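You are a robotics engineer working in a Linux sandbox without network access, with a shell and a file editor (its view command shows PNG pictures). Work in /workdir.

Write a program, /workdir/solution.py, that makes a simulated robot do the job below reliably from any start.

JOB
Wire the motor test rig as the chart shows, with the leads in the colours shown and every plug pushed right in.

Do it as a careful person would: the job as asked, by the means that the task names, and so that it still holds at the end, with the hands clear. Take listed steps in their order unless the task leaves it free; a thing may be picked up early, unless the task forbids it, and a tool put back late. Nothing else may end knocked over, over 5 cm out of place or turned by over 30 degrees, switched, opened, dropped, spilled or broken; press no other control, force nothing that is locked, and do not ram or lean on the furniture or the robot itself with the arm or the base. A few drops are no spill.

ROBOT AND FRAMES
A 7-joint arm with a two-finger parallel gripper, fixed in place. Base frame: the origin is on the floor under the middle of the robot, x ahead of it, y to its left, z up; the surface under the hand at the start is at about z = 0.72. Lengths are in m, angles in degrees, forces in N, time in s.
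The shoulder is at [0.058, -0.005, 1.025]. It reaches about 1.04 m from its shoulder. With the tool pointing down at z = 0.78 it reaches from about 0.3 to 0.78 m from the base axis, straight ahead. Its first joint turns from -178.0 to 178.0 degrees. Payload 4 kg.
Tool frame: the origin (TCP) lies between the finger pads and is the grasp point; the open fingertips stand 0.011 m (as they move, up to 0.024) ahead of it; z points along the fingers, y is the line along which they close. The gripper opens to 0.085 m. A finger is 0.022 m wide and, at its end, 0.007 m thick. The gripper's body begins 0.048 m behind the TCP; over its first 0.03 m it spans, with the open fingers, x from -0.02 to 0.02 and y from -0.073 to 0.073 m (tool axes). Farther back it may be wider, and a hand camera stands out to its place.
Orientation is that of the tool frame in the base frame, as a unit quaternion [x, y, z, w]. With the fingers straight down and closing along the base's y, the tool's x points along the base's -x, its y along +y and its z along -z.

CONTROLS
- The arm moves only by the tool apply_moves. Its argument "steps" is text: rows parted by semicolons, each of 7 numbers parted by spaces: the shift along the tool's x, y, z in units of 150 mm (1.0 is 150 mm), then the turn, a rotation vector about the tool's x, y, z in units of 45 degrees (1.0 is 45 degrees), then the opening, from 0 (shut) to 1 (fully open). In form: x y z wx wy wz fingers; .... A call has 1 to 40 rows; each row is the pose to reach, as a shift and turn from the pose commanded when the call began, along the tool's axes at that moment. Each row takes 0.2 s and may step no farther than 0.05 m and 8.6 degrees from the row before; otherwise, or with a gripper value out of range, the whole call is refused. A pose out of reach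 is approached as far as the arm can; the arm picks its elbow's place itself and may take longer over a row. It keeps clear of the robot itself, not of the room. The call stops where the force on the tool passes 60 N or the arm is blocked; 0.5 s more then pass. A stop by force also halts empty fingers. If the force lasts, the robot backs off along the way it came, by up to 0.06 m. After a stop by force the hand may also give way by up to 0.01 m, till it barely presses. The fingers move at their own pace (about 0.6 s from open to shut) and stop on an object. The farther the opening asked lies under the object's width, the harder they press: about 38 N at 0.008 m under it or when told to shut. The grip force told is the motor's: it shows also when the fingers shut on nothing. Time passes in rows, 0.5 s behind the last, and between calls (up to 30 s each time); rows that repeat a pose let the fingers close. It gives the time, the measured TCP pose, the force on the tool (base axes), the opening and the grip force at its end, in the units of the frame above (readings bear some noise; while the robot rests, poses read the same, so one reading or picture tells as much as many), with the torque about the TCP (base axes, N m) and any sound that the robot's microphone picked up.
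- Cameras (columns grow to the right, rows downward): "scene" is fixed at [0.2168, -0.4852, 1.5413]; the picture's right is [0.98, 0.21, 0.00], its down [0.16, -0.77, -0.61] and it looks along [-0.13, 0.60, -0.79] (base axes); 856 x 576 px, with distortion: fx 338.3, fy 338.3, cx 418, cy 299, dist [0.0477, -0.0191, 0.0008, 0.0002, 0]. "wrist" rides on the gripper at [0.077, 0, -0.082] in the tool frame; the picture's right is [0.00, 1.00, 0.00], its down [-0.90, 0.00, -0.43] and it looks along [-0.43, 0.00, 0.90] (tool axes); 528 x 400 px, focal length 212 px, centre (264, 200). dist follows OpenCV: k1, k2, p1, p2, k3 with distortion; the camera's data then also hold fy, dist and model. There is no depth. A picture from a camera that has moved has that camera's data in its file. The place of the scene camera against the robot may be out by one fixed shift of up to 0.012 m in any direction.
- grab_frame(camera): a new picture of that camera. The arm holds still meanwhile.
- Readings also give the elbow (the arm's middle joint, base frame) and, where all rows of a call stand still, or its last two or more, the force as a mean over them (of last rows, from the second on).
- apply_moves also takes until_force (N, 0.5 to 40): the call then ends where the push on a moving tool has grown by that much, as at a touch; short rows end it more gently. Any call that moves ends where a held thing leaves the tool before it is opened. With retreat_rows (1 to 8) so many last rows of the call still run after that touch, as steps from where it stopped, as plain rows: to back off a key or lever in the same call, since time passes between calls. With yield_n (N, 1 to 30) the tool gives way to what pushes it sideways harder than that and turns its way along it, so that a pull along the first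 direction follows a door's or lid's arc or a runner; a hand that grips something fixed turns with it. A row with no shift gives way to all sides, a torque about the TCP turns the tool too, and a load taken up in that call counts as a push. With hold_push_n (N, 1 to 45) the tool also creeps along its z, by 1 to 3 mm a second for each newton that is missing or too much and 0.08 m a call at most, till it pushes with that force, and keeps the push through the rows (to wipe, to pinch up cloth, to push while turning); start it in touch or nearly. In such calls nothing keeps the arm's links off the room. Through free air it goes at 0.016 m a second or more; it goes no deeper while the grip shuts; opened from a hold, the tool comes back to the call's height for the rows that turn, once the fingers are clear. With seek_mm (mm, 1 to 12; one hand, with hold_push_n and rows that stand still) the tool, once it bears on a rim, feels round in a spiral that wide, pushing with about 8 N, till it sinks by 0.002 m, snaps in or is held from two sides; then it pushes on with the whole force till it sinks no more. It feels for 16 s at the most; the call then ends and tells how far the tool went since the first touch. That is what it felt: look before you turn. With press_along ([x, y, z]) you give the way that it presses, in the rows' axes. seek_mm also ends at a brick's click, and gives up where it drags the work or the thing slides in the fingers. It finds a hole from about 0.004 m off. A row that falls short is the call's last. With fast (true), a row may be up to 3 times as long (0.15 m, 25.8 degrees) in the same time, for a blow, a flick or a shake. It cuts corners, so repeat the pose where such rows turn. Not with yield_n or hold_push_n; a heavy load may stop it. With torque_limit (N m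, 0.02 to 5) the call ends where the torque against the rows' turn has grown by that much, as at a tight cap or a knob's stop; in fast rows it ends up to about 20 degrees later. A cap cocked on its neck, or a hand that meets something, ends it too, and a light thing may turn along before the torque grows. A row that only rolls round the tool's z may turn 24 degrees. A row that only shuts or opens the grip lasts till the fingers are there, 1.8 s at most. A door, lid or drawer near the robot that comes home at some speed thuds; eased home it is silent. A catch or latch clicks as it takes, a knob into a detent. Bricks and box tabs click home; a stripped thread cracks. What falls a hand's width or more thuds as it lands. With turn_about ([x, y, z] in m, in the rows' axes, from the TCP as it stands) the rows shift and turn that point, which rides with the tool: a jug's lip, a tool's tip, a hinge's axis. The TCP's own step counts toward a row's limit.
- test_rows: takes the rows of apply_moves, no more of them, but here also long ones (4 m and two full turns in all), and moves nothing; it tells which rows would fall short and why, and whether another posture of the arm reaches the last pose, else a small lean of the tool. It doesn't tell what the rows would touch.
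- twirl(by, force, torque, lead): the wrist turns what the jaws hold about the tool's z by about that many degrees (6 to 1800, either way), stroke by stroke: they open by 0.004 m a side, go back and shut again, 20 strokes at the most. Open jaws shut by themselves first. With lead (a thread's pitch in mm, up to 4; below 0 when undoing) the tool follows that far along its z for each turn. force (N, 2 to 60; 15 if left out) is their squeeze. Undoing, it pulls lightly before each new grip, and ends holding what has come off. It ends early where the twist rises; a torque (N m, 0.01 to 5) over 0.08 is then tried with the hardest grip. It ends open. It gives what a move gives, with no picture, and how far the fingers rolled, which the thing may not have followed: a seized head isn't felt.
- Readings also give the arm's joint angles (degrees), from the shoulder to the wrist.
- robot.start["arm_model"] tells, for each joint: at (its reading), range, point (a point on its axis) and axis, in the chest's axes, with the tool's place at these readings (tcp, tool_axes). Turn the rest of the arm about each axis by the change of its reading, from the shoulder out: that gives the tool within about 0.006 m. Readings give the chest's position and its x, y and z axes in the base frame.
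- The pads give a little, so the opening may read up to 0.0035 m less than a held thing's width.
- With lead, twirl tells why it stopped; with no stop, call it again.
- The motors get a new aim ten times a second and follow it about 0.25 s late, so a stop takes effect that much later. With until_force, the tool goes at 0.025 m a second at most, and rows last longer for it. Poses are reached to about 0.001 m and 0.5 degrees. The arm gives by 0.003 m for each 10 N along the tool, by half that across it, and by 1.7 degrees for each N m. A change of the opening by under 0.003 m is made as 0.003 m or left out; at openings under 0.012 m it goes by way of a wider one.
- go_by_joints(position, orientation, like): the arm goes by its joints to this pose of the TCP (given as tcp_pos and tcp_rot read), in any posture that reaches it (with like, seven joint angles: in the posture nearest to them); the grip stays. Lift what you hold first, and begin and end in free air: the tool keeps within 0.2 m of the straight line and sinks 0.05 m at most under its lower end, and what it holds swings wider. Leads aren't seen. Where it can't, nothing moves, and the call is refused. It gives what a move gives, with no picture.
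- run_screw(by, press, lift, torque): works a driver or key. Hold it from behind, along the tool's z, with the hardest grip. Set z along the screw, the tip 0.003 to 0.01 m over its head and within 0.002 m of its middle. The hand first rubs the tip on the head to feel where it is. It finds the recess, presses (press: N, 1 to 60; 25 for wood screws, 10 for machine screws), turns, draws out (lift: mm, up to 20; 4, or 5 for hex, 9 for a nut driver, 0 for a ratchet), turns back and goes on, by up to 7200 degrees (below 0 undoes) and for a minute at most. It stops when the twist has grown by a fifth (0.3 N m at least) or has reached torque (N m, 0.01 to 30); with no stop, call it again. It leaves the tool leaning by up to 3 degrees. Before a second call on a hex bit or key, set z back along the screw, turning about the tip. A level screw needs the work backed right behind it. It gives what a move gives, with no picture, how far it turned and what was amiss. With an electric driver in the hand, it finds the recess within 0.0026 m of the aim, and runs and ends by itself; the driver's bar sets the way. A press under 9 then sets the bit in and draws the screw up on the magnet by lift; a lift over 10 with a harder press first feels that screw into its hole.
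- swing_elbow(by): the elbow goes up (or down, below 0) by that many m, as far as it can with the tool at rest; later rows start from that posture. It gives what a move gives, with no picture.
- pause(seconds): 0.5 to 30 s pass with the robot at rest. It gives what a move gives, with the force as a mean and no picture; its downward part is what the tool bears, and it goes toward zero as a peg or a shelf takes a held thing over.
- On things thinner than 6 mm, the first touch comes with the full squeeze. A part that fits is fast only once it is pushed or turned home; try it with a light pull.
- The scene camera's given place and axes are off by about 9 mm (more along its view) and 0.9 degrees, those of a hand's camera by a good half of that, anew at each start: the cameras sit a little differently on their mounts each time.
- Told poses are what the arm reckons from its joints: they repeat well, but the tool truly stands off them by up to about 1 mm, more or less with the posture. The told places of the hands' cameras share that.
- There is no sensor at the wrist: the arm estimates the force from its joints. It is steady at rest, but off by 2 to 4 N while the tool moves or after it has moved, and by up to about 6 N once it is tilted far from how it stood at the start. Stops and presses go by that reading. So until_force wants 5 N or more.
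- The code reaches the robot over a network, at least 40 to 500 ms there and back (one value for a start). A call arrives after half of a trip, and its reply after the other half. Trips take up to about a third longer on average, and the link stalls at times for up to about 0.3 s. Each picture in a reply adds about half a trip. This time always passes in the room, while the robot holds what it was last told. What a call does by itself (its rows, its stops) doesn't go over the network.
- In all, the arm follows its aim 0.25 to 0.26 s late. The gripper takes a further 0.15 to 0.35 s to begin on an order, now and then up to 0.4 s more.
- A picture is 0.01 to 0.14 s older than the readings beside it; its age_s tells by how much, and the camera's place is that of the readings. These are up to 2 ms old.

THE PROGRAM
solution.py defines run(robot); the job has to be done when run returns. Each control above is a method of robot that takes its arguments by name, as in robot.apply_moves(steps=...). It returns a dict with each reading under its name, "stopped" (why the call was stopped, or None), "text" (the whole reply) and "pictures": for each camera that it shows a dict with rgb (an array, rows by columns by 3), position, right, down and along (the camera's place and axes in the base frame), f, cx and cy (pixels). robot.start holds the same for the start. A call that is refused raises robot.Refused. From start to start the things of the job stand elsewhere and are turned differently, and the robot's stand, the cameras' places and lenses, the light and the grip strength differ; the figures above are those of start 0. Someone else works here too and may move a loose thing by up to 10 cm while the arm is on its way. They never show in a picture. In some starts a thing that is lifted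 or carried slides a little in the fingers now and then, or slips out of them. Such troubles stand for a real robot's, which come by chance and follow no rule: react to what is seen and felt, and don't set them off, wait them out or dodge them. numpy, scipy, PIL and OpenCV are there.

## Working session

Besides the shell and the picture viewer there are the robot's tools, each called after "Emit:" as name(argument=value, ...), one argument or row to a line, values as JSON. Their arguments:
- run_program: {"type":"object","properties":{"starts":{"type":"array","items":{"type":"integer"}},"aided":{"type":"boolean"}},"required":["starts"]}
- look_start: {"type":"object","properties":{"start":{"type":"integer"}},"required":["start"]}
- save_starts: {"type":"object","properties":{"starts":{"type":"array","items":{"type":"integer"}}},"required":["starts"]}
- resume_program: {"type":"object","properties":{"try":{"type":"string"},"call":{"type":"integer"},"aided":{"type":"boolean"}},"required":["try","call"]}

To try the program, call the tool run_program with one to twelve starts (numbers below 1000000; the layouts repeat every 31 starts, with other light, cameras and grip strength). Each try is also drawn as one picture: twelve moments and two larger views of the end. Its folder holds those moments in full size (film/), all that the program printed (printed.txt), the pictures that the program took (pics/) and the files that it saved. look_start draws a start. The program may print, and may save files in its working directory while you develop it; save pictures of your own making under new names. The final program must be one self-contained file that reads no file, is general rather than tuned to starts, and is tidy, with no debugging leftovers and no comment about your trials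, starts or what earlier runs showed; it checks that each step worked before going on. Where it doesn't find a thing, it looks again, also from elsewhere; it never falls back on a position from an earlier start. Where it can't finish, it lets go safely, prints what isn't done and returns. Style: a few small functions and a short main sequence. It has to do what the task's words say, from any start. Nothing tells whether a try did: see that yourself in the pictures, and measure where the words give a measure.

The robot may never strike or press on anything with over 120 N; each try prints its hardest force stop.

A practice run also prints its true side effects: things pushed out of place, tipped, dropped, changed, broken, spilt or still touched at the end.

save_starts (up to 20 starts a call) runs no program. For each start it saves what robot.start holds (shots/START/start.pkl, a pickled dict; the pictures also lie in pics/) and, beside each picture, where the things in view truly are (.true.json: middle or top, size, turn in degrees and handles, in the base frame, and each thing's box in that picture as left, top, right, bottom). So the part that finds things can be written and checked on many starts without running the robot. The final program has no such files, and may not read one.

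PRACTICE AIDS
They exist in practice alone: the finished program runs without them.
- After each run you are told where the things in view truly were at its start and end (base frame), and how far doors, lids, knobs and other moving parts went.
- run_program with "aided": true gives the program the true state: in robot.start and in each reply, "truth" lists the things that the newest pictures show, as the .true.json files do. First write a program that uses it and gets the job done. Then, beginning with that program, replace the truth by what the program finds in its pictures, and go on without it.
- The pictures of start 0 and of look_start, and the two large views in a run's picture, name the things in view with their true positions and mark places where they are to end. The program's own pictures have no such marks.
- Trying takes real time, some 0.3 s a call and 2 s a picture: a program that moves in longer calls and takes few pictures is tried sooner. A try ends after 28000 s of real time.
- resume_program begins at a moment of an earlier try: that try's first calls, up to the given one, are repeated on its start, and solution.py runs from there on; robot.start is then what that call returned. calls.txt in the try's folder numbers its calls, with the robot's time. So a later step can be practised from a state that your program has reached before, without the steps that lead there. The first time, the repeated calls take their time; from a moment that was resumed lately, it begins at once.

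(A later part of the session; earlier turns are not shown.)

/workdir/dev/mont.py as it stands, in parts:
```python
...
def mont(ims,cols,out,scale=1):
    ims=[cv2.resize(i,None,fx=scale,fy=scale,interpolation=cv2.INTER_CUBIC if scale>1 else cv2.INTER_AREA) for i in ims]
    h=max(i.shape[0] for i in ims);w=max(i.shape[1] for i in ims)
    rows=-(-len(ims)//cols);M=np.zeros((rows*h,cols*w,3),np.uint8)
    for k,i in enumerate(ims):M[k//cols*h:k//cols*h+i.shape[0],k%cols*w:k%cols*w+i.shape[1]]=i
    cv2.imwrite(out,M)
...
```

View /workdir/v/a.png

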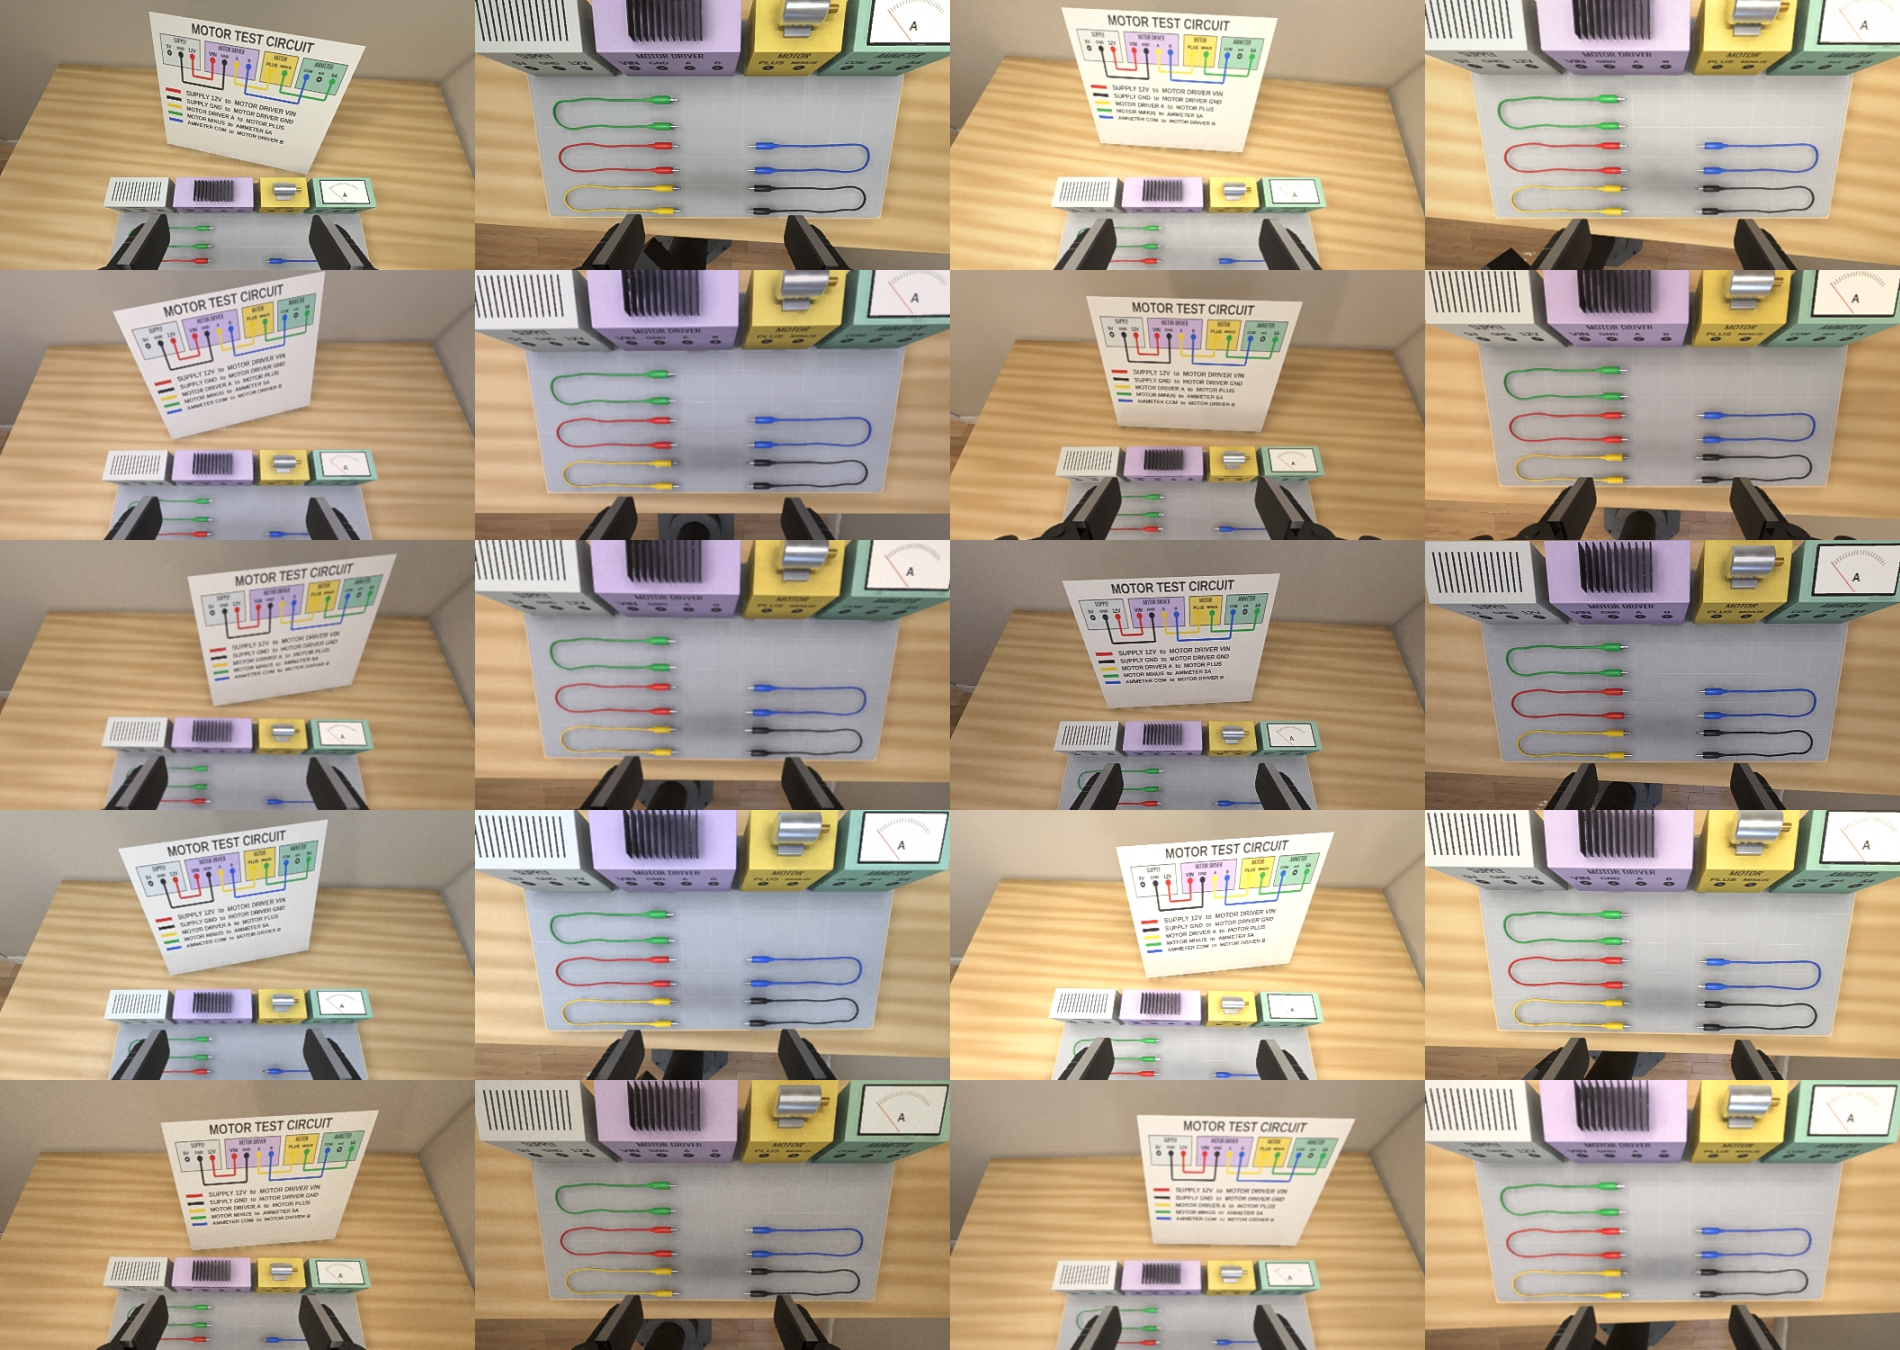

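```bash
cd /workdir; cat > dev/vis.py <<'E'
import itertools

import cv2
import numpy as np
from scipy.optimize import least_squares, minimize
from scipy.spatial.transform import Rotation

UP = np.array([0.0, 0.0, 1.0])
TABLE_Z = 0.72
SOCKET_X = np.array([-0.2638,-0.2237,-0.1837,-0.1139,-0.0738,-0.0338,0.0062,0.0792,0.1232,0.1922,0.2322,0.2722])-.003
SOCKET_Z = 0.038
SOCKETS = np.column_stack([SOCKET_X, 0 * SOCKET_X, 0 * SOCKET_X + SOCKET_Z])

def grid(xs, ys, zs):
    return np.array(list(itertools.product(xs, ys, zs)), float)

class Frame:
    def __init__(self, origin, axes):
        self.origin, self.axes = np.array(origin, float), np.array(axes, float)
    def out(self, points):
        return self.origin + np.asarray(points) @ self.axes.T
    def into(self, points):
        return (np.asarray(points) - self.origin) @ self.axes
    def then(self, inner):
        return Frame(self.out(inner.origin), self.axes @ inner.axes)
    def inverse(self):
        return Frame(-self.origin @ self.axes, self.axes.T)

def upright(x, y, z, yaw):
    return Frame([x, y, z], Rotation.from_euler('z', yaw).as_matrix())

def nudge(six):
    return Frame(six[:3], Rotation.from_rotvec(six[3:]).as_matrix())

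class Shot:
    def __init__(self, picture):
        self.rgb = picture['rgb'].astype(np.float32)
        axes = np.column_stack([picture[k] for k in ('right', 'down', 'along')])
        self.told = Frame(picture['position'], Rotation.from_matrix(axes).as_matrix())
        self.f, self.centre = picture['f'], np.array([picture['cx'], picture['cy']]) - 0.5
        self.camera = self.told
    def place(self, frame, fix):
        self.camera = frame.inverse().then(self.told).then(nudge(fix))
        return self
    def pixels(self, points):
        p = self.camera.into(points)
        return self.centre + self.f * p[..., :2] / np.maximum(p[..., 2:], 1e-3)
    def sample(self, points, image=None, outside=np.nan):
        uv = self.pixels(points).astype(np.float32)
        return cv2.remap(self.rgb if image is None else image, uv, None, cv2.INTER_LINEAR, borderValue=(outside,) * 4)

def chroma(rgb):
    log = np.log(np.asarray(rgb, np.float32) + 10)
    return np.stack([log[..., 0] - log[..., 1], log[..., 2] - log[..., 1]], -1)

GREY, PURPLE, YELLOW, TEAL = (160,160,160), (185,155,210), (220,190,70), (120,180,150)
RIG_LOOK = [(GREY, grid([-.25,-.03,.03,.25], [-.02,-.095,-.17], [0])),
 (PURPLE, np.vstack([grid([-.12,.01], [.02,.055], [.084]), grid([-.1,-.055,-.01],[0],[.02])])),
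 (YELLOW, np.vstack([grid([.06,.135], [.015,.06], [.084]), grid([.075,.12],[0],[.02])])),
 (TEAL, np.vstack([grid([.173,.285], [.04], [.084]), grid([.19,.23,.27],[0],[.02])]))]

def likeness(shot, tints, model, poses):
    """How well the picture shows the model's colours at each of the poses (x, y, z, yaw): 0 to 1."""
    seen = []
    for _, p in model:
        c, s = np.cos(poses[:, 3:]), np.sin(poses[:, 3:])
        points = poses[:, None, :3] + np.stack([c*p[:,0]-s*p[:,1], s*p[:,0]+c*p[:,1], 0*c+p[:,2]], -1)
        seen.append(shot.sample(points, tints, 9))
    neutral = np.clip(np.median(seen[0], 1, keepdims=True), -.4, .4)
    score = 1
    for (colour, _), tint in zip(model, seen):
        want = chroma(colour)
        spread = .05 + .35*np.linalg.norm(want)
        score = score * (.05+np.exp(-.5*((tint-neutral-want)**2).sum(-1)/spread**2).mean(1))
    return score ** (1/len(model)) - .05

def locate(shot, model, centre, reach, steps):
    tints = chroma(cv2.GaussianBlur(shot.rgb, (0,0), 1))
    for _ in range(3):
        xy = grid(*[c+np.arange(-r, r+s/2, s) for c,r,s in zip(centre[:3],reach,steps)])
        best = (-1, None)
        for yaw in centre[3]+np.arange(-reach[3], reach[3]+steps[3]/2, steps[3]):
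            poses = np.column_stack([xy, np.full(len(xy), yaw)])
            score = likeness(shot, tints, model, poses)
            best = max(best, (score.max(), poses[score.argmax()]), key=lambda b: b[0])
        centre, reach, steps = best[1], np.minimum(reach, 1.5*np.array(steps)), np.array(steps)/3
    return best

def see_sockets(shot, slack):
    """Finds sockets within slack of where they are expected. Gives {number: pixel}."""
    step = .0005
    x, z = np.meshgrid(np.arange(-.32,.32,step), SOCKET_Z+np.arange(-slack-.013, slack+.013,step))
    face = shot.sample(np.stack([x, 0*x, z], -1)).max(-1)
    r = np.hypot(*np.mgrid[-24:25,-24:25])*step
    disc = (np.clip((r-.008)/.001,-.5,.5)+.5+.2*np.exp(-((r-.0028)/.001)**2)).astype(np.float32)
    hidden = cv2.dilate(np.isnan(face).astype(np.uint8), np.ones((49,49)))[24:-24,24:-24] > 0
    match = cv2.matchTemplate(np.nan_to_num(face), disc, cv2.TM_CCOEFF_NORMED)
    match[hidden] = 0
    x, z, n = x[24:-24,24:-24], z[24:-24,24:-24], int(slack/step)
    found = {}
    for k, sx in enumerate(SOCKET_X):
        c = np.abs(x[0]-sx).argmin()
        window = np.s_[:, max(c-n,0):c+n+1]
        m = match[window]
        i,j = np.unravel_index(m.argmax(), m.shape)
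        if m.max() > .8 and 2 <= i < m.shape[0]-2 and 2 <= j < m.shape[1]-2 and not hidden[window][i-2:i+3,j-2:j+3].any():
            w = np.maximum(m-m.max()+.04,0)
            found[k] = shot.pixels([np.average(x[window],weights=w), 0, np.average(z[window],weights=w)])
    return found
E
cat > dev/t1.py <<'E'
import sys,pickle,time;sys.path.insert(0,'dev')
from vis import *
np.set_printoptions(precision=4,suppress=True,linewidth=220)
for s in (2,4,6,8,15,17,20,22,25,30):
    o,B,S=pickle.load(open(f'runs/007_start{s}/shots.pkl','rb'))
    yaw=np.arctan2(B[1,0],B[0,0]);true=np.r_[o+B@[0,.08,.001],yaw]
    sh=Shot(S[1]);t=time.time()
    sc,p=locate(sh,RIG_LOOK,[*sh.camera.origin[:2],.74,0],[.5,.5,0,np.pi],[.02,.02,.02,.12])
    print(s,'locate',round(float(sc),2),p-true,round(time.time()-t,1),end=' ')
    shots=[Shot(x) for x in S[3:]]
    x=np.r_[np.zeros(6),true,SOCKET_X]
    for slack in(.014,.004):
        obs=[(sh,see_sockets(sh.place(upright(*x[6:10]),x[:6]),slack)) for sh in shots]
        obs=[(a,b) for a,b in obs if b]
        def res(x):
            X=SOCKETS.copy();X[:,0]=x[10:]
            return np.concatenate([(sh.place(upright(*x[6:10]),x[:6]).pixels(X[list(f)])-list(f.values())).ravel() for sh,f in obs]+[x[:3]/.004*.3,x[3:6]/.01*.3,[(x[10:]-SOCKET_X).mean()*1e4]])
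        r=least_squares(res,x,loss='soft_l1',f_scale=.5,x_scale=.001);x=r.x
    print([len(f) for _,f in obs],'rms',r.fun.std().round(2),'fix',x[:6]*1000,'rig',(x[6:9]-true[:3])@B*1000,np.degrees(x[9]-yaw).round(2));print('   ',(x[10:]*1000).round(1))
E
python dev/t1.py
```

```text
2 locate 0.71 [ 0.0085 -0.0017  0.     -0.0064] 0.4 [12, 7, 5, 5, 6, 3] rms 0.13 fix [-1.2859  2.0843  2.3204  2.2263 -2.9575 -5.905 ] rig [ 1.0042 -0.5816 -1.6942] 0.06
    [-266.5 -226.5 -186.6 -116.7  -76.6  -36.7    3.3   76.2  120.1  188.9  228.8  268.8]
4 locate 0.52 [ 0.0138 -0.0043  0.     -0.0018] 0.4 [12, 7, 5, 5, 6, 4, 2] rms 0.2 fix [-0.6233 -0.5047  4.3733 -5.4047  4.7772 -1.534 ] rig [ 1.5603  0.1597 -0.7614] -0.06
    [-266.6 -226.6 -186.6 -116.7  -76.7  -36.7    3.2   76.2  120.1  189.1  229.   268.9]
6 locate 0.71 [-0.007  -0.006   0.      0.0075] 0.4 [12, 7, 5, 5, 6, 4] rms 0.36 fix [  3.8719  -3.23     6.216    8.289  -12.4982  -0.2499] rig [ 1.0944 -0.0986 -1.8086] 0.3
    [-267.1 -226.9 -186.9 -116.6  -76.6  -36.6    3.3   76.2  120.3  189.1  229.1  269.1]
8 locate 0.77 [ 0.0006 -0.0063  0.     -0.0009] 0.4 [12, 7, 5, 5, 6, 4, 1] rms 0.13 fix [ 0.1724  7.5406 -3.5072  8.1717 -4.6029  0.1318] rig [ 2.0504  0.1909 -1.0049] -0.03
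    [-266.7 -226.7 -186.7 -116.8  -76.7  -36.7    3.2   76.2  120.2  189.1  229.1  269.1]
15 locate 0.75 [ 0.0013 -0.      0.     -0.0095] 0.4 [12, 7, 5, 5, 6, 4, 3] rms 0.11 fix [-0.6538  1.2932  2.0846  5.78    4.1426 -8.5165] rig [ 1.4003  0.2685 -2.1715] 0.01
    [-267.  -226.9 -186.9 -116.9  -76.8  -36.8    3.3   76.2  120.2  189.3  229.3  269.3]
17 locate 0.76 [-0.0115 -0.0057  0.     -0.0084] 0.4 [] rms 0.0 fix [ 0. -0.  0. -0.  0. -0.] rig [-7.7083 -0.9199 -3.2774] 0.34
    [-276.  -235.9 -195.9 -107.5  -67.5  -27.6   12.4   85.2  129.2  180.   220.   260. ]
20 locate 0.71 [-0.0076  0.0019  0.     -0.0009] 0.4 [12, 7, 5, 6, 6, 4, 4] rms 0.22 fix [ 0.0559 -1.5552 -2.8279  3.3388  5.9362  4.5883] rig [ 2.5584 -0.1513 -2.0384] -0.12
    [-267.1 -227.1 -187.  -117.5  -77.4  -37.2    3.    76.2  120.5  189.8  230.   270.3]
22 locate 0.69 [-0.0046 -0.0006  0.     -0.0207] 0.4 [12, 7, 5, 5, 6, 4, 4] rms 0.65 fix [  1.6156  -5.0328   2.9734   8.9082  -2.2038 -11.9595] rig [ 2.5732  1.4395 -0.781 ] -0.04
    [-267.6 -227.3 -187.1 -117.3  -77.2  -37.1    2.9   76.3  120.5  190.   230.2  270.3]
25 locate 0.74 [-0.0093  0.0006  0.     -0.0154] 0.4 [12, 7, 5, 5, 6, 4, 1] rms 0.15 fix [ 2.3621  0.8737 -6.2535  7.2189  0.932  -4.8295] rig [ 1.2921 -0.123  -1.4665] -0.02
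    [-266.7 -226.6 -186.7 -116.9  -76.8  -36.8    3.2   76.1  120.2  189.2  229.2  269.1]
30 locate 0.7 [-0.0089  0.0065  0.     -0.0064] 0.4 [] rms 0.0 fix [-0.  0. -0.  0.  0.  0.] rig [-23.7561   0.8162  -3.9344] -0.1
    [-292.4 -252.3 -212.3  -91.3  -51.3  -11.2   28.8  101.9  145.9  163.6  203.6  243.6]
```

```bash
cd /workdir; ls; ls dev runs; cat dev/lib0.py; cat dev/vis.py; cat dev/t1.py
```

```text
dev
m.py
m2.py
m3.py
pics
runs
shots
solution.py
start0
v
dev:
e1.py
e2.py
e3.py
e4.py
g1.pkl
g1.py
lib0.py
mont.py
t1.py
vis.py

runs:
002_start1
004_start0
005_start0
006_start0
007_start15
007_start17
007_start2
007_start20
007_start22
007_start25
007_start28
007_start30
007_start4
007_start6
007_start8
007_start9
import numpy as np, cv2, pickle, time
from scipy.spatial.transform import Rotation as Rot
np.set_printoptions(precision=4,suppress=True,linewidth=200)
UP=np.array([0,0,1.])
def unit(v):
    v=np.asarray(v,float); return v/np.linalg.norm(v)
def tool_axes(heading,lean):
    """tool x toward the heading (rad), fingers tipped by lean (deg) from straight down toward it"""
    h=np.array([np.cos(heading),np.sin(heading),0]);a=np.radians(lean)
    z=h*np.sin(a)-UP*np.cos(a);x=h*np.cos(a)+UP*np.sin(a)
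    return np.column_stack([x,np.cross(z,x),z])
class Arm:
    def __init__(s,robot):
        s.robot=robot;s.take(robot.start);s.grip=min(1,s.r['width']/0.085);s.shots=[]
    def take(s,r):
        s.r=r;s.p=np.array(r['tcp_pos']);s.R=Rot.from_quat(r['tcp_rot']).as_matrix();return r
    def rows(s,poses,grip):
        return ';'.join(' '.join('%.5f'%v for v in [*(s.R.T@(p-s.p)/0.15),*(Rot.from_matrix(s.R.T@R).as_rotvec(degrees=True)/45),grip]) for p,R in poses)
    def go(s,p,R=None,grip=None,step=0.04,turn=8,**kw):
        R=s.R if R is None else R
        if grip is not None:s.grip=grip/0.085
        w=Rot.from_matrix(s.R.T@R).as_rotvec()
        n=int(max(1,np.ceil(np.linalg.norm(p-s.p)/step),np.ceil(np.degrees(np.linalg.norm(w))/turn)))
        poses=[(s.p+(p-s.p)*k/n,s.R@Rot.from_rotvec(w*k/n).as_matrix()) for k in range(1,n+1)]
        t=time.time()
        r=s.take(s.robot.apply_moves(steps=s.rows(poses,s.grip),**kw))
        print('go',n,'t',r['time'],'err',(s.p-p)*1000,np.degrees(Rot.from_matrix(s.R.T@R).magnitude()).round(2),'F',r['wrist_force'],'w',r['width'],r['gripper_force'],'q',r['joint angles'],r['stopped'],list(r['pictures']),'real %.1f'%(time.time()-t))
        return r
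    def look(s,cam='wrist'):
        r=s.robot.grab_frame(camera=cam)
        d=dict(r['pictures'][cam]);d['p']=s.p.copy();d['R']=s.R.copy();d['truth']=r.get('truth');d['cam']=cam
        s.shots.append(d);return d
def board_truth(robot):
    P=np.array([x['centre'] for x in robot.start['truth'] if 'plug' in x['name']])
    v=P[7]-P[4];v[2]=0;v=unit(v);u=np.array([v[1],-v[0],0])
    o=P.mean(0)+0.016*u+0.0667*v;o[2]=0.739
    return o,np.column_stack([u,v,UP])
import itertools

import cv2
import numpy as np
from scipy.optimize import least_squares, minimize
from scipy.spatial.transform import Rotation

UP = np.array([0.0, 0.0, 1.0])
TABLE_Z = 0.72
SOCKET_X = np.array([-0.2638,-0.2237,-0.1837,-0.1139,-0.0738,-0.0338,0.0062,0.0792,0.1232,0.1922,0.2322,0.2722])-.003
SOCKET_Z = 0.038
SOCKETS = np.column_stack([SOCKET_X, 0 * SOCKET_X, 0 * SOCKET_X + SOCKET_Z])

def grid(xs, ys, zs):
    return np.array(list(itertools.product(xs, ys, zs)), float)

class Frame:
    def __init__(self, origin, axes):
        self.origin, self.axes = np.array(origin, float), np.array(axes, float)
    def out(self, points):
        return self.origin + np.asarray(points) @ self.axes.T
    def into(self, points):
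        return (np.asarray(points) - self.origin) @ self.axes
    def then(self, inner):
        return Frame(self.out(inner.origin), self.axes @ inner.axes)
    def inverse(self):
        return Frame(-self.origin @ self.axes, self.axes.T)

def upright(x, y, z, yaw):
    return Frame([x, y, z], Rotation.from_euler('z', yaw).as_matrix())

def nudge(six):
    return Frame(six[:3], Rotation.from_rotvec(six[3:]).as_matrix())

class Shot:
    def __init__(self, picture):
        self.rgb = picture['rgb'].astype(np.float32)
        axes = np.column_stack([picture[k] for k in ('right', 'down', 'along')])
        self.told = Frame(picture['position'], Rotation.from_matrix(axes).as_matrix())
        self.f, self.centre = picture['f'], np.array([picture['cx'], picture['cy']]) - 0.5
        self.camera = self.told
    def place(self, frame, fix):
        self.camera = frame.inverse().then(self.told).then(nudge(fix))
        return self
    def pixels(self, points):
        p = self.camera.into(points)
        return self.centre + self.f * p[..., :2] / np.maximum(p[..., 2:], 1e-3)
    def sample(self, points, image=None, outside=np.nan):
        uv = self.pixels(points).astype(np.float32)
        return cv2.remap(self.rgb if image is None else image, uv, None, cv2.INTER_LINEAR, borderValue=(outside,) * 4)

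def chroma(rgb):
    log = np.log(np.asarray(rgb, np.float32) + 10)
    return np.stack([log[..., 0] - log[..., 1], log[..., 2] - log[..., 1]], -1)

GREY, PURPLE, YELLOW, TEAL = (160,160,160), (185,155,210), (220,190,70), (120,180,150)
RIG_LOOK = [(GREY, grid([-.25,-.03,.03,.25], [-.02,-.095,-.17], [0])),
 (PURPLE, np.vstack([grid([-.12,.01], [.02,.055], [.084]), grid([-.1,-.055,-.01],[0],[.02])])),
 (YELLOW, np.vstack([grid([.06,.135], [.015,.06], [.084]), grid([.075,.12],[0],[.02])])),
 (TEAL, np.vstack([grid([.173,.285], [.04], [.084]), grid([.19,.23,.27],[0],[.02])]))]

def likeness(shot, tints, model, poses):
    """How well the picture shows the model's colours at each of the poses (x, y, z, yaw): 0 to 1."""
    seen = []
    for _, p in model:
        c, s = np.cos(poses[:, 3:]), np.sin(poses[:, 3:])
        points = poses[:, None, :3] + np.stack([c*p[:,0]-s*p[:,1], s*p[:,0]+c*p[:,1], 0*c+p[:,2]], -1)
        seen.append(shot.sample(points, tints, 9))
    neutral = np.clip(np.median(seen[0], 1, keepdims=True), -.4, .4)
    score = 1
    for (colour, _), tint in zip(model, seen):
        want = chroma(colour)
        spread = .05 + .35*np.linalg.norm(want)
        score = score * (.05+np.exp(-.5*((tint-neutral-want)**2).sum(-1)/spread**2).mean(1))
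    return score ** (1/len(model)) - .05

def locate(shot, model, centre, reach, steps):
    tints = chroma(cv2.GaussianBlur(shot.rgb, (0,0), 1))
    for _ in range(3):
        xy = grid(*[c+np.arange(-r, r+s/2, s) for c,r,s in zip(centre[:3],reach,steps)])
        best = (-1, None)
        for yaw in centre[3]+np.arange(-reach[3], reach[3]+steps[3]/2, steps[3]):
            poses = np.column_stack([xy, np.full(len(xy), yaw)])
            score = likeness(shot, tints, model, poses)
            best = max(best, (score.max(), poses[score.argmax()]), key=lambda b: b[0])
        centre, reach, steps = best[1], np.minimum(reach, 1.5*np.array(steps)), np.array(steps)/3
    return best

def see_sockets(shot, slack):
    """Finds sockets within slack of where they are expected. Gives {number: pixel}."""
    step = .0005
    x, z = np.meshgrid(np.arange(-.32,.32,step), SOCKET_Z+np.arange(-slack-.013, slack+.013,step))
    face = shot.sample(np.stack([x, 0*x, z], -1)).max(-1)
    r = np.hypot(*np.mgrid[-24:25,-24:25])*step
    disc = (np.clip((r-.008)/.001,-.5,.5)+.5+.2*np.exp(-((r-.0028)/.001)**2)).astype(np.float32)
    hidden = cv2.dilate(np.isnan(face).astype(np.uint8), np.ones((49,49)))[24:-24,24:-24] > 0
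    match = cv2.matchTemplate(np.nan_to_num(face), disc, cv2.TM_CCOEFF_NORMED)
    match[hidden] = 0
    x, z, n = x[24:-24,24:-24], z[24:-24,24:-24], int(slack/step)
    found = {}
    for k, sx in enumerate(SOCKET_X):
        c = np.abs(x[0]-sx).argmin()
        window = np.s_[:, max(c-n,0):c+n+1]
        m = match[window]
        i,j = np.unravel_index(m.argmax(), m.shape)
        if m.max() > .8 and 2 <= i < m.shape[0]-2 and 2 <= j < m.shape[1]-2 and not hidden[window][i-2:i+3,j-2:j+3].any():
            w = np.maximum(m-m.max()+.04,0)
            found[k] = shot.pixels([np.average(x[window],weights=w), 0, np.average(z[window],weights=w)])
    return found
import sys,pickle,time;sys.path.insert(0,'dev')
from vis import *
np.set_printoptions(precision=4,suppress=True,linewidth=220)
for s in (2,4,6,8,15,17,20,22,25,30):
    o,B,S=pickle.load(open(f'runs/007_start{s}/shots.pkl','rb'))
    yaw=np.arctan2(B[1,0],B[0,0]);true=np.r_[o+B@[0,.08,.001],yaw]
    sh=Shot(S[1]);t=time.time()
    sc,p=locate(sh,RIG_LOOK,[*sh.camera.origin[:2],.74,0],[.5,.5,0,np.pi],[.02,.02,.02,.12])
    print(s,'locate',round(float(sc),2),p-true,round(time.time()-t,1),end=' ')
    shots=[Shot(x) for x in S[3:]]
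    x=np.r_[np.zeros(6),true,SOCKET_X]
    for slack in(.014,.004):
        obs=[(sh,see_sockets(sh.place(upright(*x[6:10]),x[:6]),slack)) for sh in shots]
        obs=[(a,b) for a,b in obs if b]
        def res(x):
            X=SOCKETS.copy();X[:,0]=x[10:]
            return np.concatenate([(sh.place(upright(*x[6:10]),x[:6]).pixels(X[list(f)])-list(f.values())).ravel() for sh,f in obs]+[x[:3]/.004*.3,x[3:6]/.01*.3,[(x[10:]-SOCKET_X).mean()*1e4]])
        r=least_squares(res,x,loss='soft_l1',f_scale=.5,x_scale=.001);x=r.x
    print([len(f) for _,f in obs],'rms',r.fun.std().round(2),'fix',x[:6]*1000,'rig',(x[6:9]-true[:3])@B*1000,np.degrees(x[9]-yaw).round(2));print('   ',(x[10:]*1000).round(1))
```

```bash
cd /workdir; cat dev/e4.py; cat dev/mont.py; cat shots/0/pics/*wrist*.json | head -80; ls shots/0 shots/0/pics
```

```text
def run(robot):
    a=Arm(robot);o,B=board_truth(robot);hv=np.arctan2(B[1,1],B[0,1])
    W=lambda *x:o+B@np.array(x)
    a.look('scene')
    a.go(np.array([a.p[0],a.p[1],1.15]))
    az=np.arctan2(a.p[1],a.p[0])
    p=np.array([.42*np.cos(az),.42*np.sin(az),1.17]);R=tool_axes(az,25)
    t=time.time()
    a.take(robot.go_by_joints(position=p.tolist(),orientation=Rot.from_matrix(R).as_quat().tolist(),like=[float(np.degrees(az)),0,0,90,0,60,0]))
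    print(a.r['text'],time.time()-t)
    a.look()
    r=robot.grab_frame(camera='wrist');print(r.keys(),r['text'])
    a.go(W(0,0,.38),tool_axes(hv,45));a.look()
    a.go(W(0,-.08,.24),tool_axes(hv,15));a.look()
    for u,v,z,h,l in((-.17,-.05,.09,0,35),(-.05,-.03,.09,55,20),(.05,-.03,.09,-55,20),(.17,-.05,.09,0,35),(0,-.09,.06,0,30),(-.11,-.07,.09,-90,20),(.11,-.07,.09,90,20)):
        a.go(W(u,v,z),tool_axes(hv+np.radians(h),l));a.look()
    a.go(W(0,-.08,.24),tool_axes(hv,15))
    pickle.dump((o,B,a.shots),open('shots.pkl','wb'))
import sys,cv2,numpy as np
def mont(ims,cols,out,scale=1):
    ims=[cv2.resize(i,None,fx=scale,fy=scale,interpolation=cv2.INTER_CUBIC if scale>1 else cv2.INTER_AREA) for i in ims]
    h=max(i.shape[0] for i in ims);w=max(i.shape[1] for i in ims)
    rows=-(-len(ims)//cols);M=np.zeros((rows*h,cols*w,3),np.uint8)
    for k,i in enumerate(ims):M[k//cols*h:k//cols*h+i.shape[0],k%cols*w:k%cols*w+i.shape[1]]=i
    cv2.imwrite(out,M)
if __name__=='__main__':
    ims=[]
    for f in sys.argv[4:]:
        i=cv2.imread(f);cv2.putText(i,f.split('/')[-1][:3],(2,14),0,.5,(0,0,255),1);ims.append(i)
    mont(ims,int(sys.argv[2]),sys.argv[1],float(sys.argv[3]))
{"position": [0.3629, 0.1339, 1.1953], "right": [0.0008, 1.0, -0.0003], "down": [0.9028, -0.0006, 0.4301], "along": [0.4301, -0.0006, -0.9028], "f": 212.1, "cx": 264.0, "cy": 200.0, "age_s": 0.019}{"time_s": 0.0, "things": [{"name": "red test lead", "centre": [0.407, 0.361, 0.742], "corners": [[0.346, 0.398, 0.742], [0.457, 0.288, 0.746], [0.485, 0.32, 0.746], [0.364, 0.417, 0.742]], "top_z": 0.746, "box": [337, 88, 410, 161]}, {"name": "red plug", "centre": [0.479, 0.269, 0.746], "size": [0.013, 0.013, 0.043], "yaw": 48.0, "tilt": 90, "foot_top_z": [0.738, 0.754], "box": [318, 147, 338, 166]}, {"name":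 "red plug", "centre": [0.507, 0.3, 0.746], "size": [0.013, 0.013, 0.043], "yaw": 48.0, "tilt": 90, "foot_top_z": [0.738, 0.754], "box": [331, 160, 350, 178]}, {"name": "black test lead", "centre": [0.648, 0.047, 0.742], "corners": [[0.571, 0.088, 0.746], [0.692, -0.012, 0.742], [0.712, 0.009, 0.742], [0.599, 0.119, 0.746]], "top_z": 0.746, "box": [205, 198, 256, 247]}, {"name": "black plug", "centre": [0.549, 0.108, 0.746], "size": [0.013, 0.013, 0.043], "yaw": 48.0, "tilt": 90, "foot_top_z": [0.738, 0.754], "box": [241, 182, 258, 199]}, {"name": "black plug", "centre": [0.577, 0.139, 0.746], "size": [0.013, 0.013, 0.043], "yaw": 48.0, "tilt": 90, "foot_top_z": [0.738, 0.754], "box": [255, 193, 271, 210]}, {"name": "yellow test lead", "centre": [0.358, 0.305, 0.742], "corners": [[0.295, 0.338, 0.742], [0.408, 0.233, 0.746], [0.436, 0.264, 0.746], [0.314, 0.361, 0.742]], "top_z": 0.746, "box": [313, 56, 388, 137]}, {"name": "yellow plug", "centre": [0.43, 0.213, 0.746], "size": [0.013, 0.013, 0.043], "yaw": 48.0, "tilt": 90, "foot_top_z": [0.738, 0.754], "box": [294, 122, 314, 143]}, {"name": "yellow plug", "centre": [0.458, 0.245, 0.746], "size": [0.013, 0.013, 0.043], "yaw": 48.0, "tilt": 90, "foot_top_z": [0.738, 0.754], "box": [308, 136, 328, 156]}, {"name": "green test lead", "centre": [0.457, 0.416, 0.742], "corners": [[0.395, 0.449, 0.742], [0.506, 0.343, 0.746], [0.534, 0.375, 0.746], [0.413, 0.473, 0.742]], "top_z": 0.746, "box": [358, 116, 430, 183]}, {"name": "green plug", "centre": [0.528, 0.324, 0.746], "size": [0.013, 0.013, 0.043], "yaw": 48.0, "tilt": 90, "foot_top_z": [0.738, 0.754], "box": [340, 170, 359, 187]}, {"name": "green plug", "centre": [0.556, 0.355, 0.746], "size": [0.013, 0.013, 0.043], "yaw": 48.0, "tilt": 90, "foot_top_z": [0.738, 0.754], "box":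 [351, 182, 371, 198]}, {"name": "blue test lead", "centre": [0.697, 0.102, 0.742], "corners": [[0.62, 0.143, 0.746], [0.737, 0.045, 0.742], [0.759, 0.069, 0.742], [0.648, 0.174, 0.746]], "top_z": 0.746, "box": [228, 217, 278, 261]}, {"name": "blue plug", "centre": [0.598, 0.163, 0.746], "size": [0.013, 0.013, 0.043], "yaw": 48.0, "tilt": 90, "foot_top_z": [0.738, 0.754], "box": [265, 202, 281, 217]}, {"name": "blue plug", "centre": [0.626, 0.194, 0.746], "size": [0.013, 0.013, 0.043], "yaw": 48.0, "tilt": 90, "foot_top_z": [0.738, 0.754], "box": [278, 212, 294, 227]}, {"name": "test rig board", "centre": [0.587, 0.27, 0.787], "size": [0.62, 0.33, 0.135], "yaw": -42.0, "tilt": 0, "foot_top_z": [0.72, 0.855], "box": [189, 24, 506, 324]}]}shots/0:
pics
start.pkl

shots/0/pics:
000_scene.json
000_scene.png
000_scene.true.json
000_wrist.json
000_wrist.png
000_wrist.true.json
```

```bash
cd /workdir; python - <<'E'
import pickle,cv2,sys
sys.path.insert(0,'dev')
from mont import mont
o,B,S=pickle.load(open('runs/007_start2/shots.pkl','rb'))
mont([s['rgb'][...,::-1].copy() for s in S[1:]],3,'v/a.png',1)
ims=[]
for s in (2,4,6,8,15,17,20,22,25,30):
    o,B,S=pickle.load(open(f'runs/007_start{s}/shots.pkl','rb'))
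    ims.append(S[2]['rgb'][...,::-1].copy())
mont(ims,3,'v/b.png',1)
E
```

```text
(no output)
```

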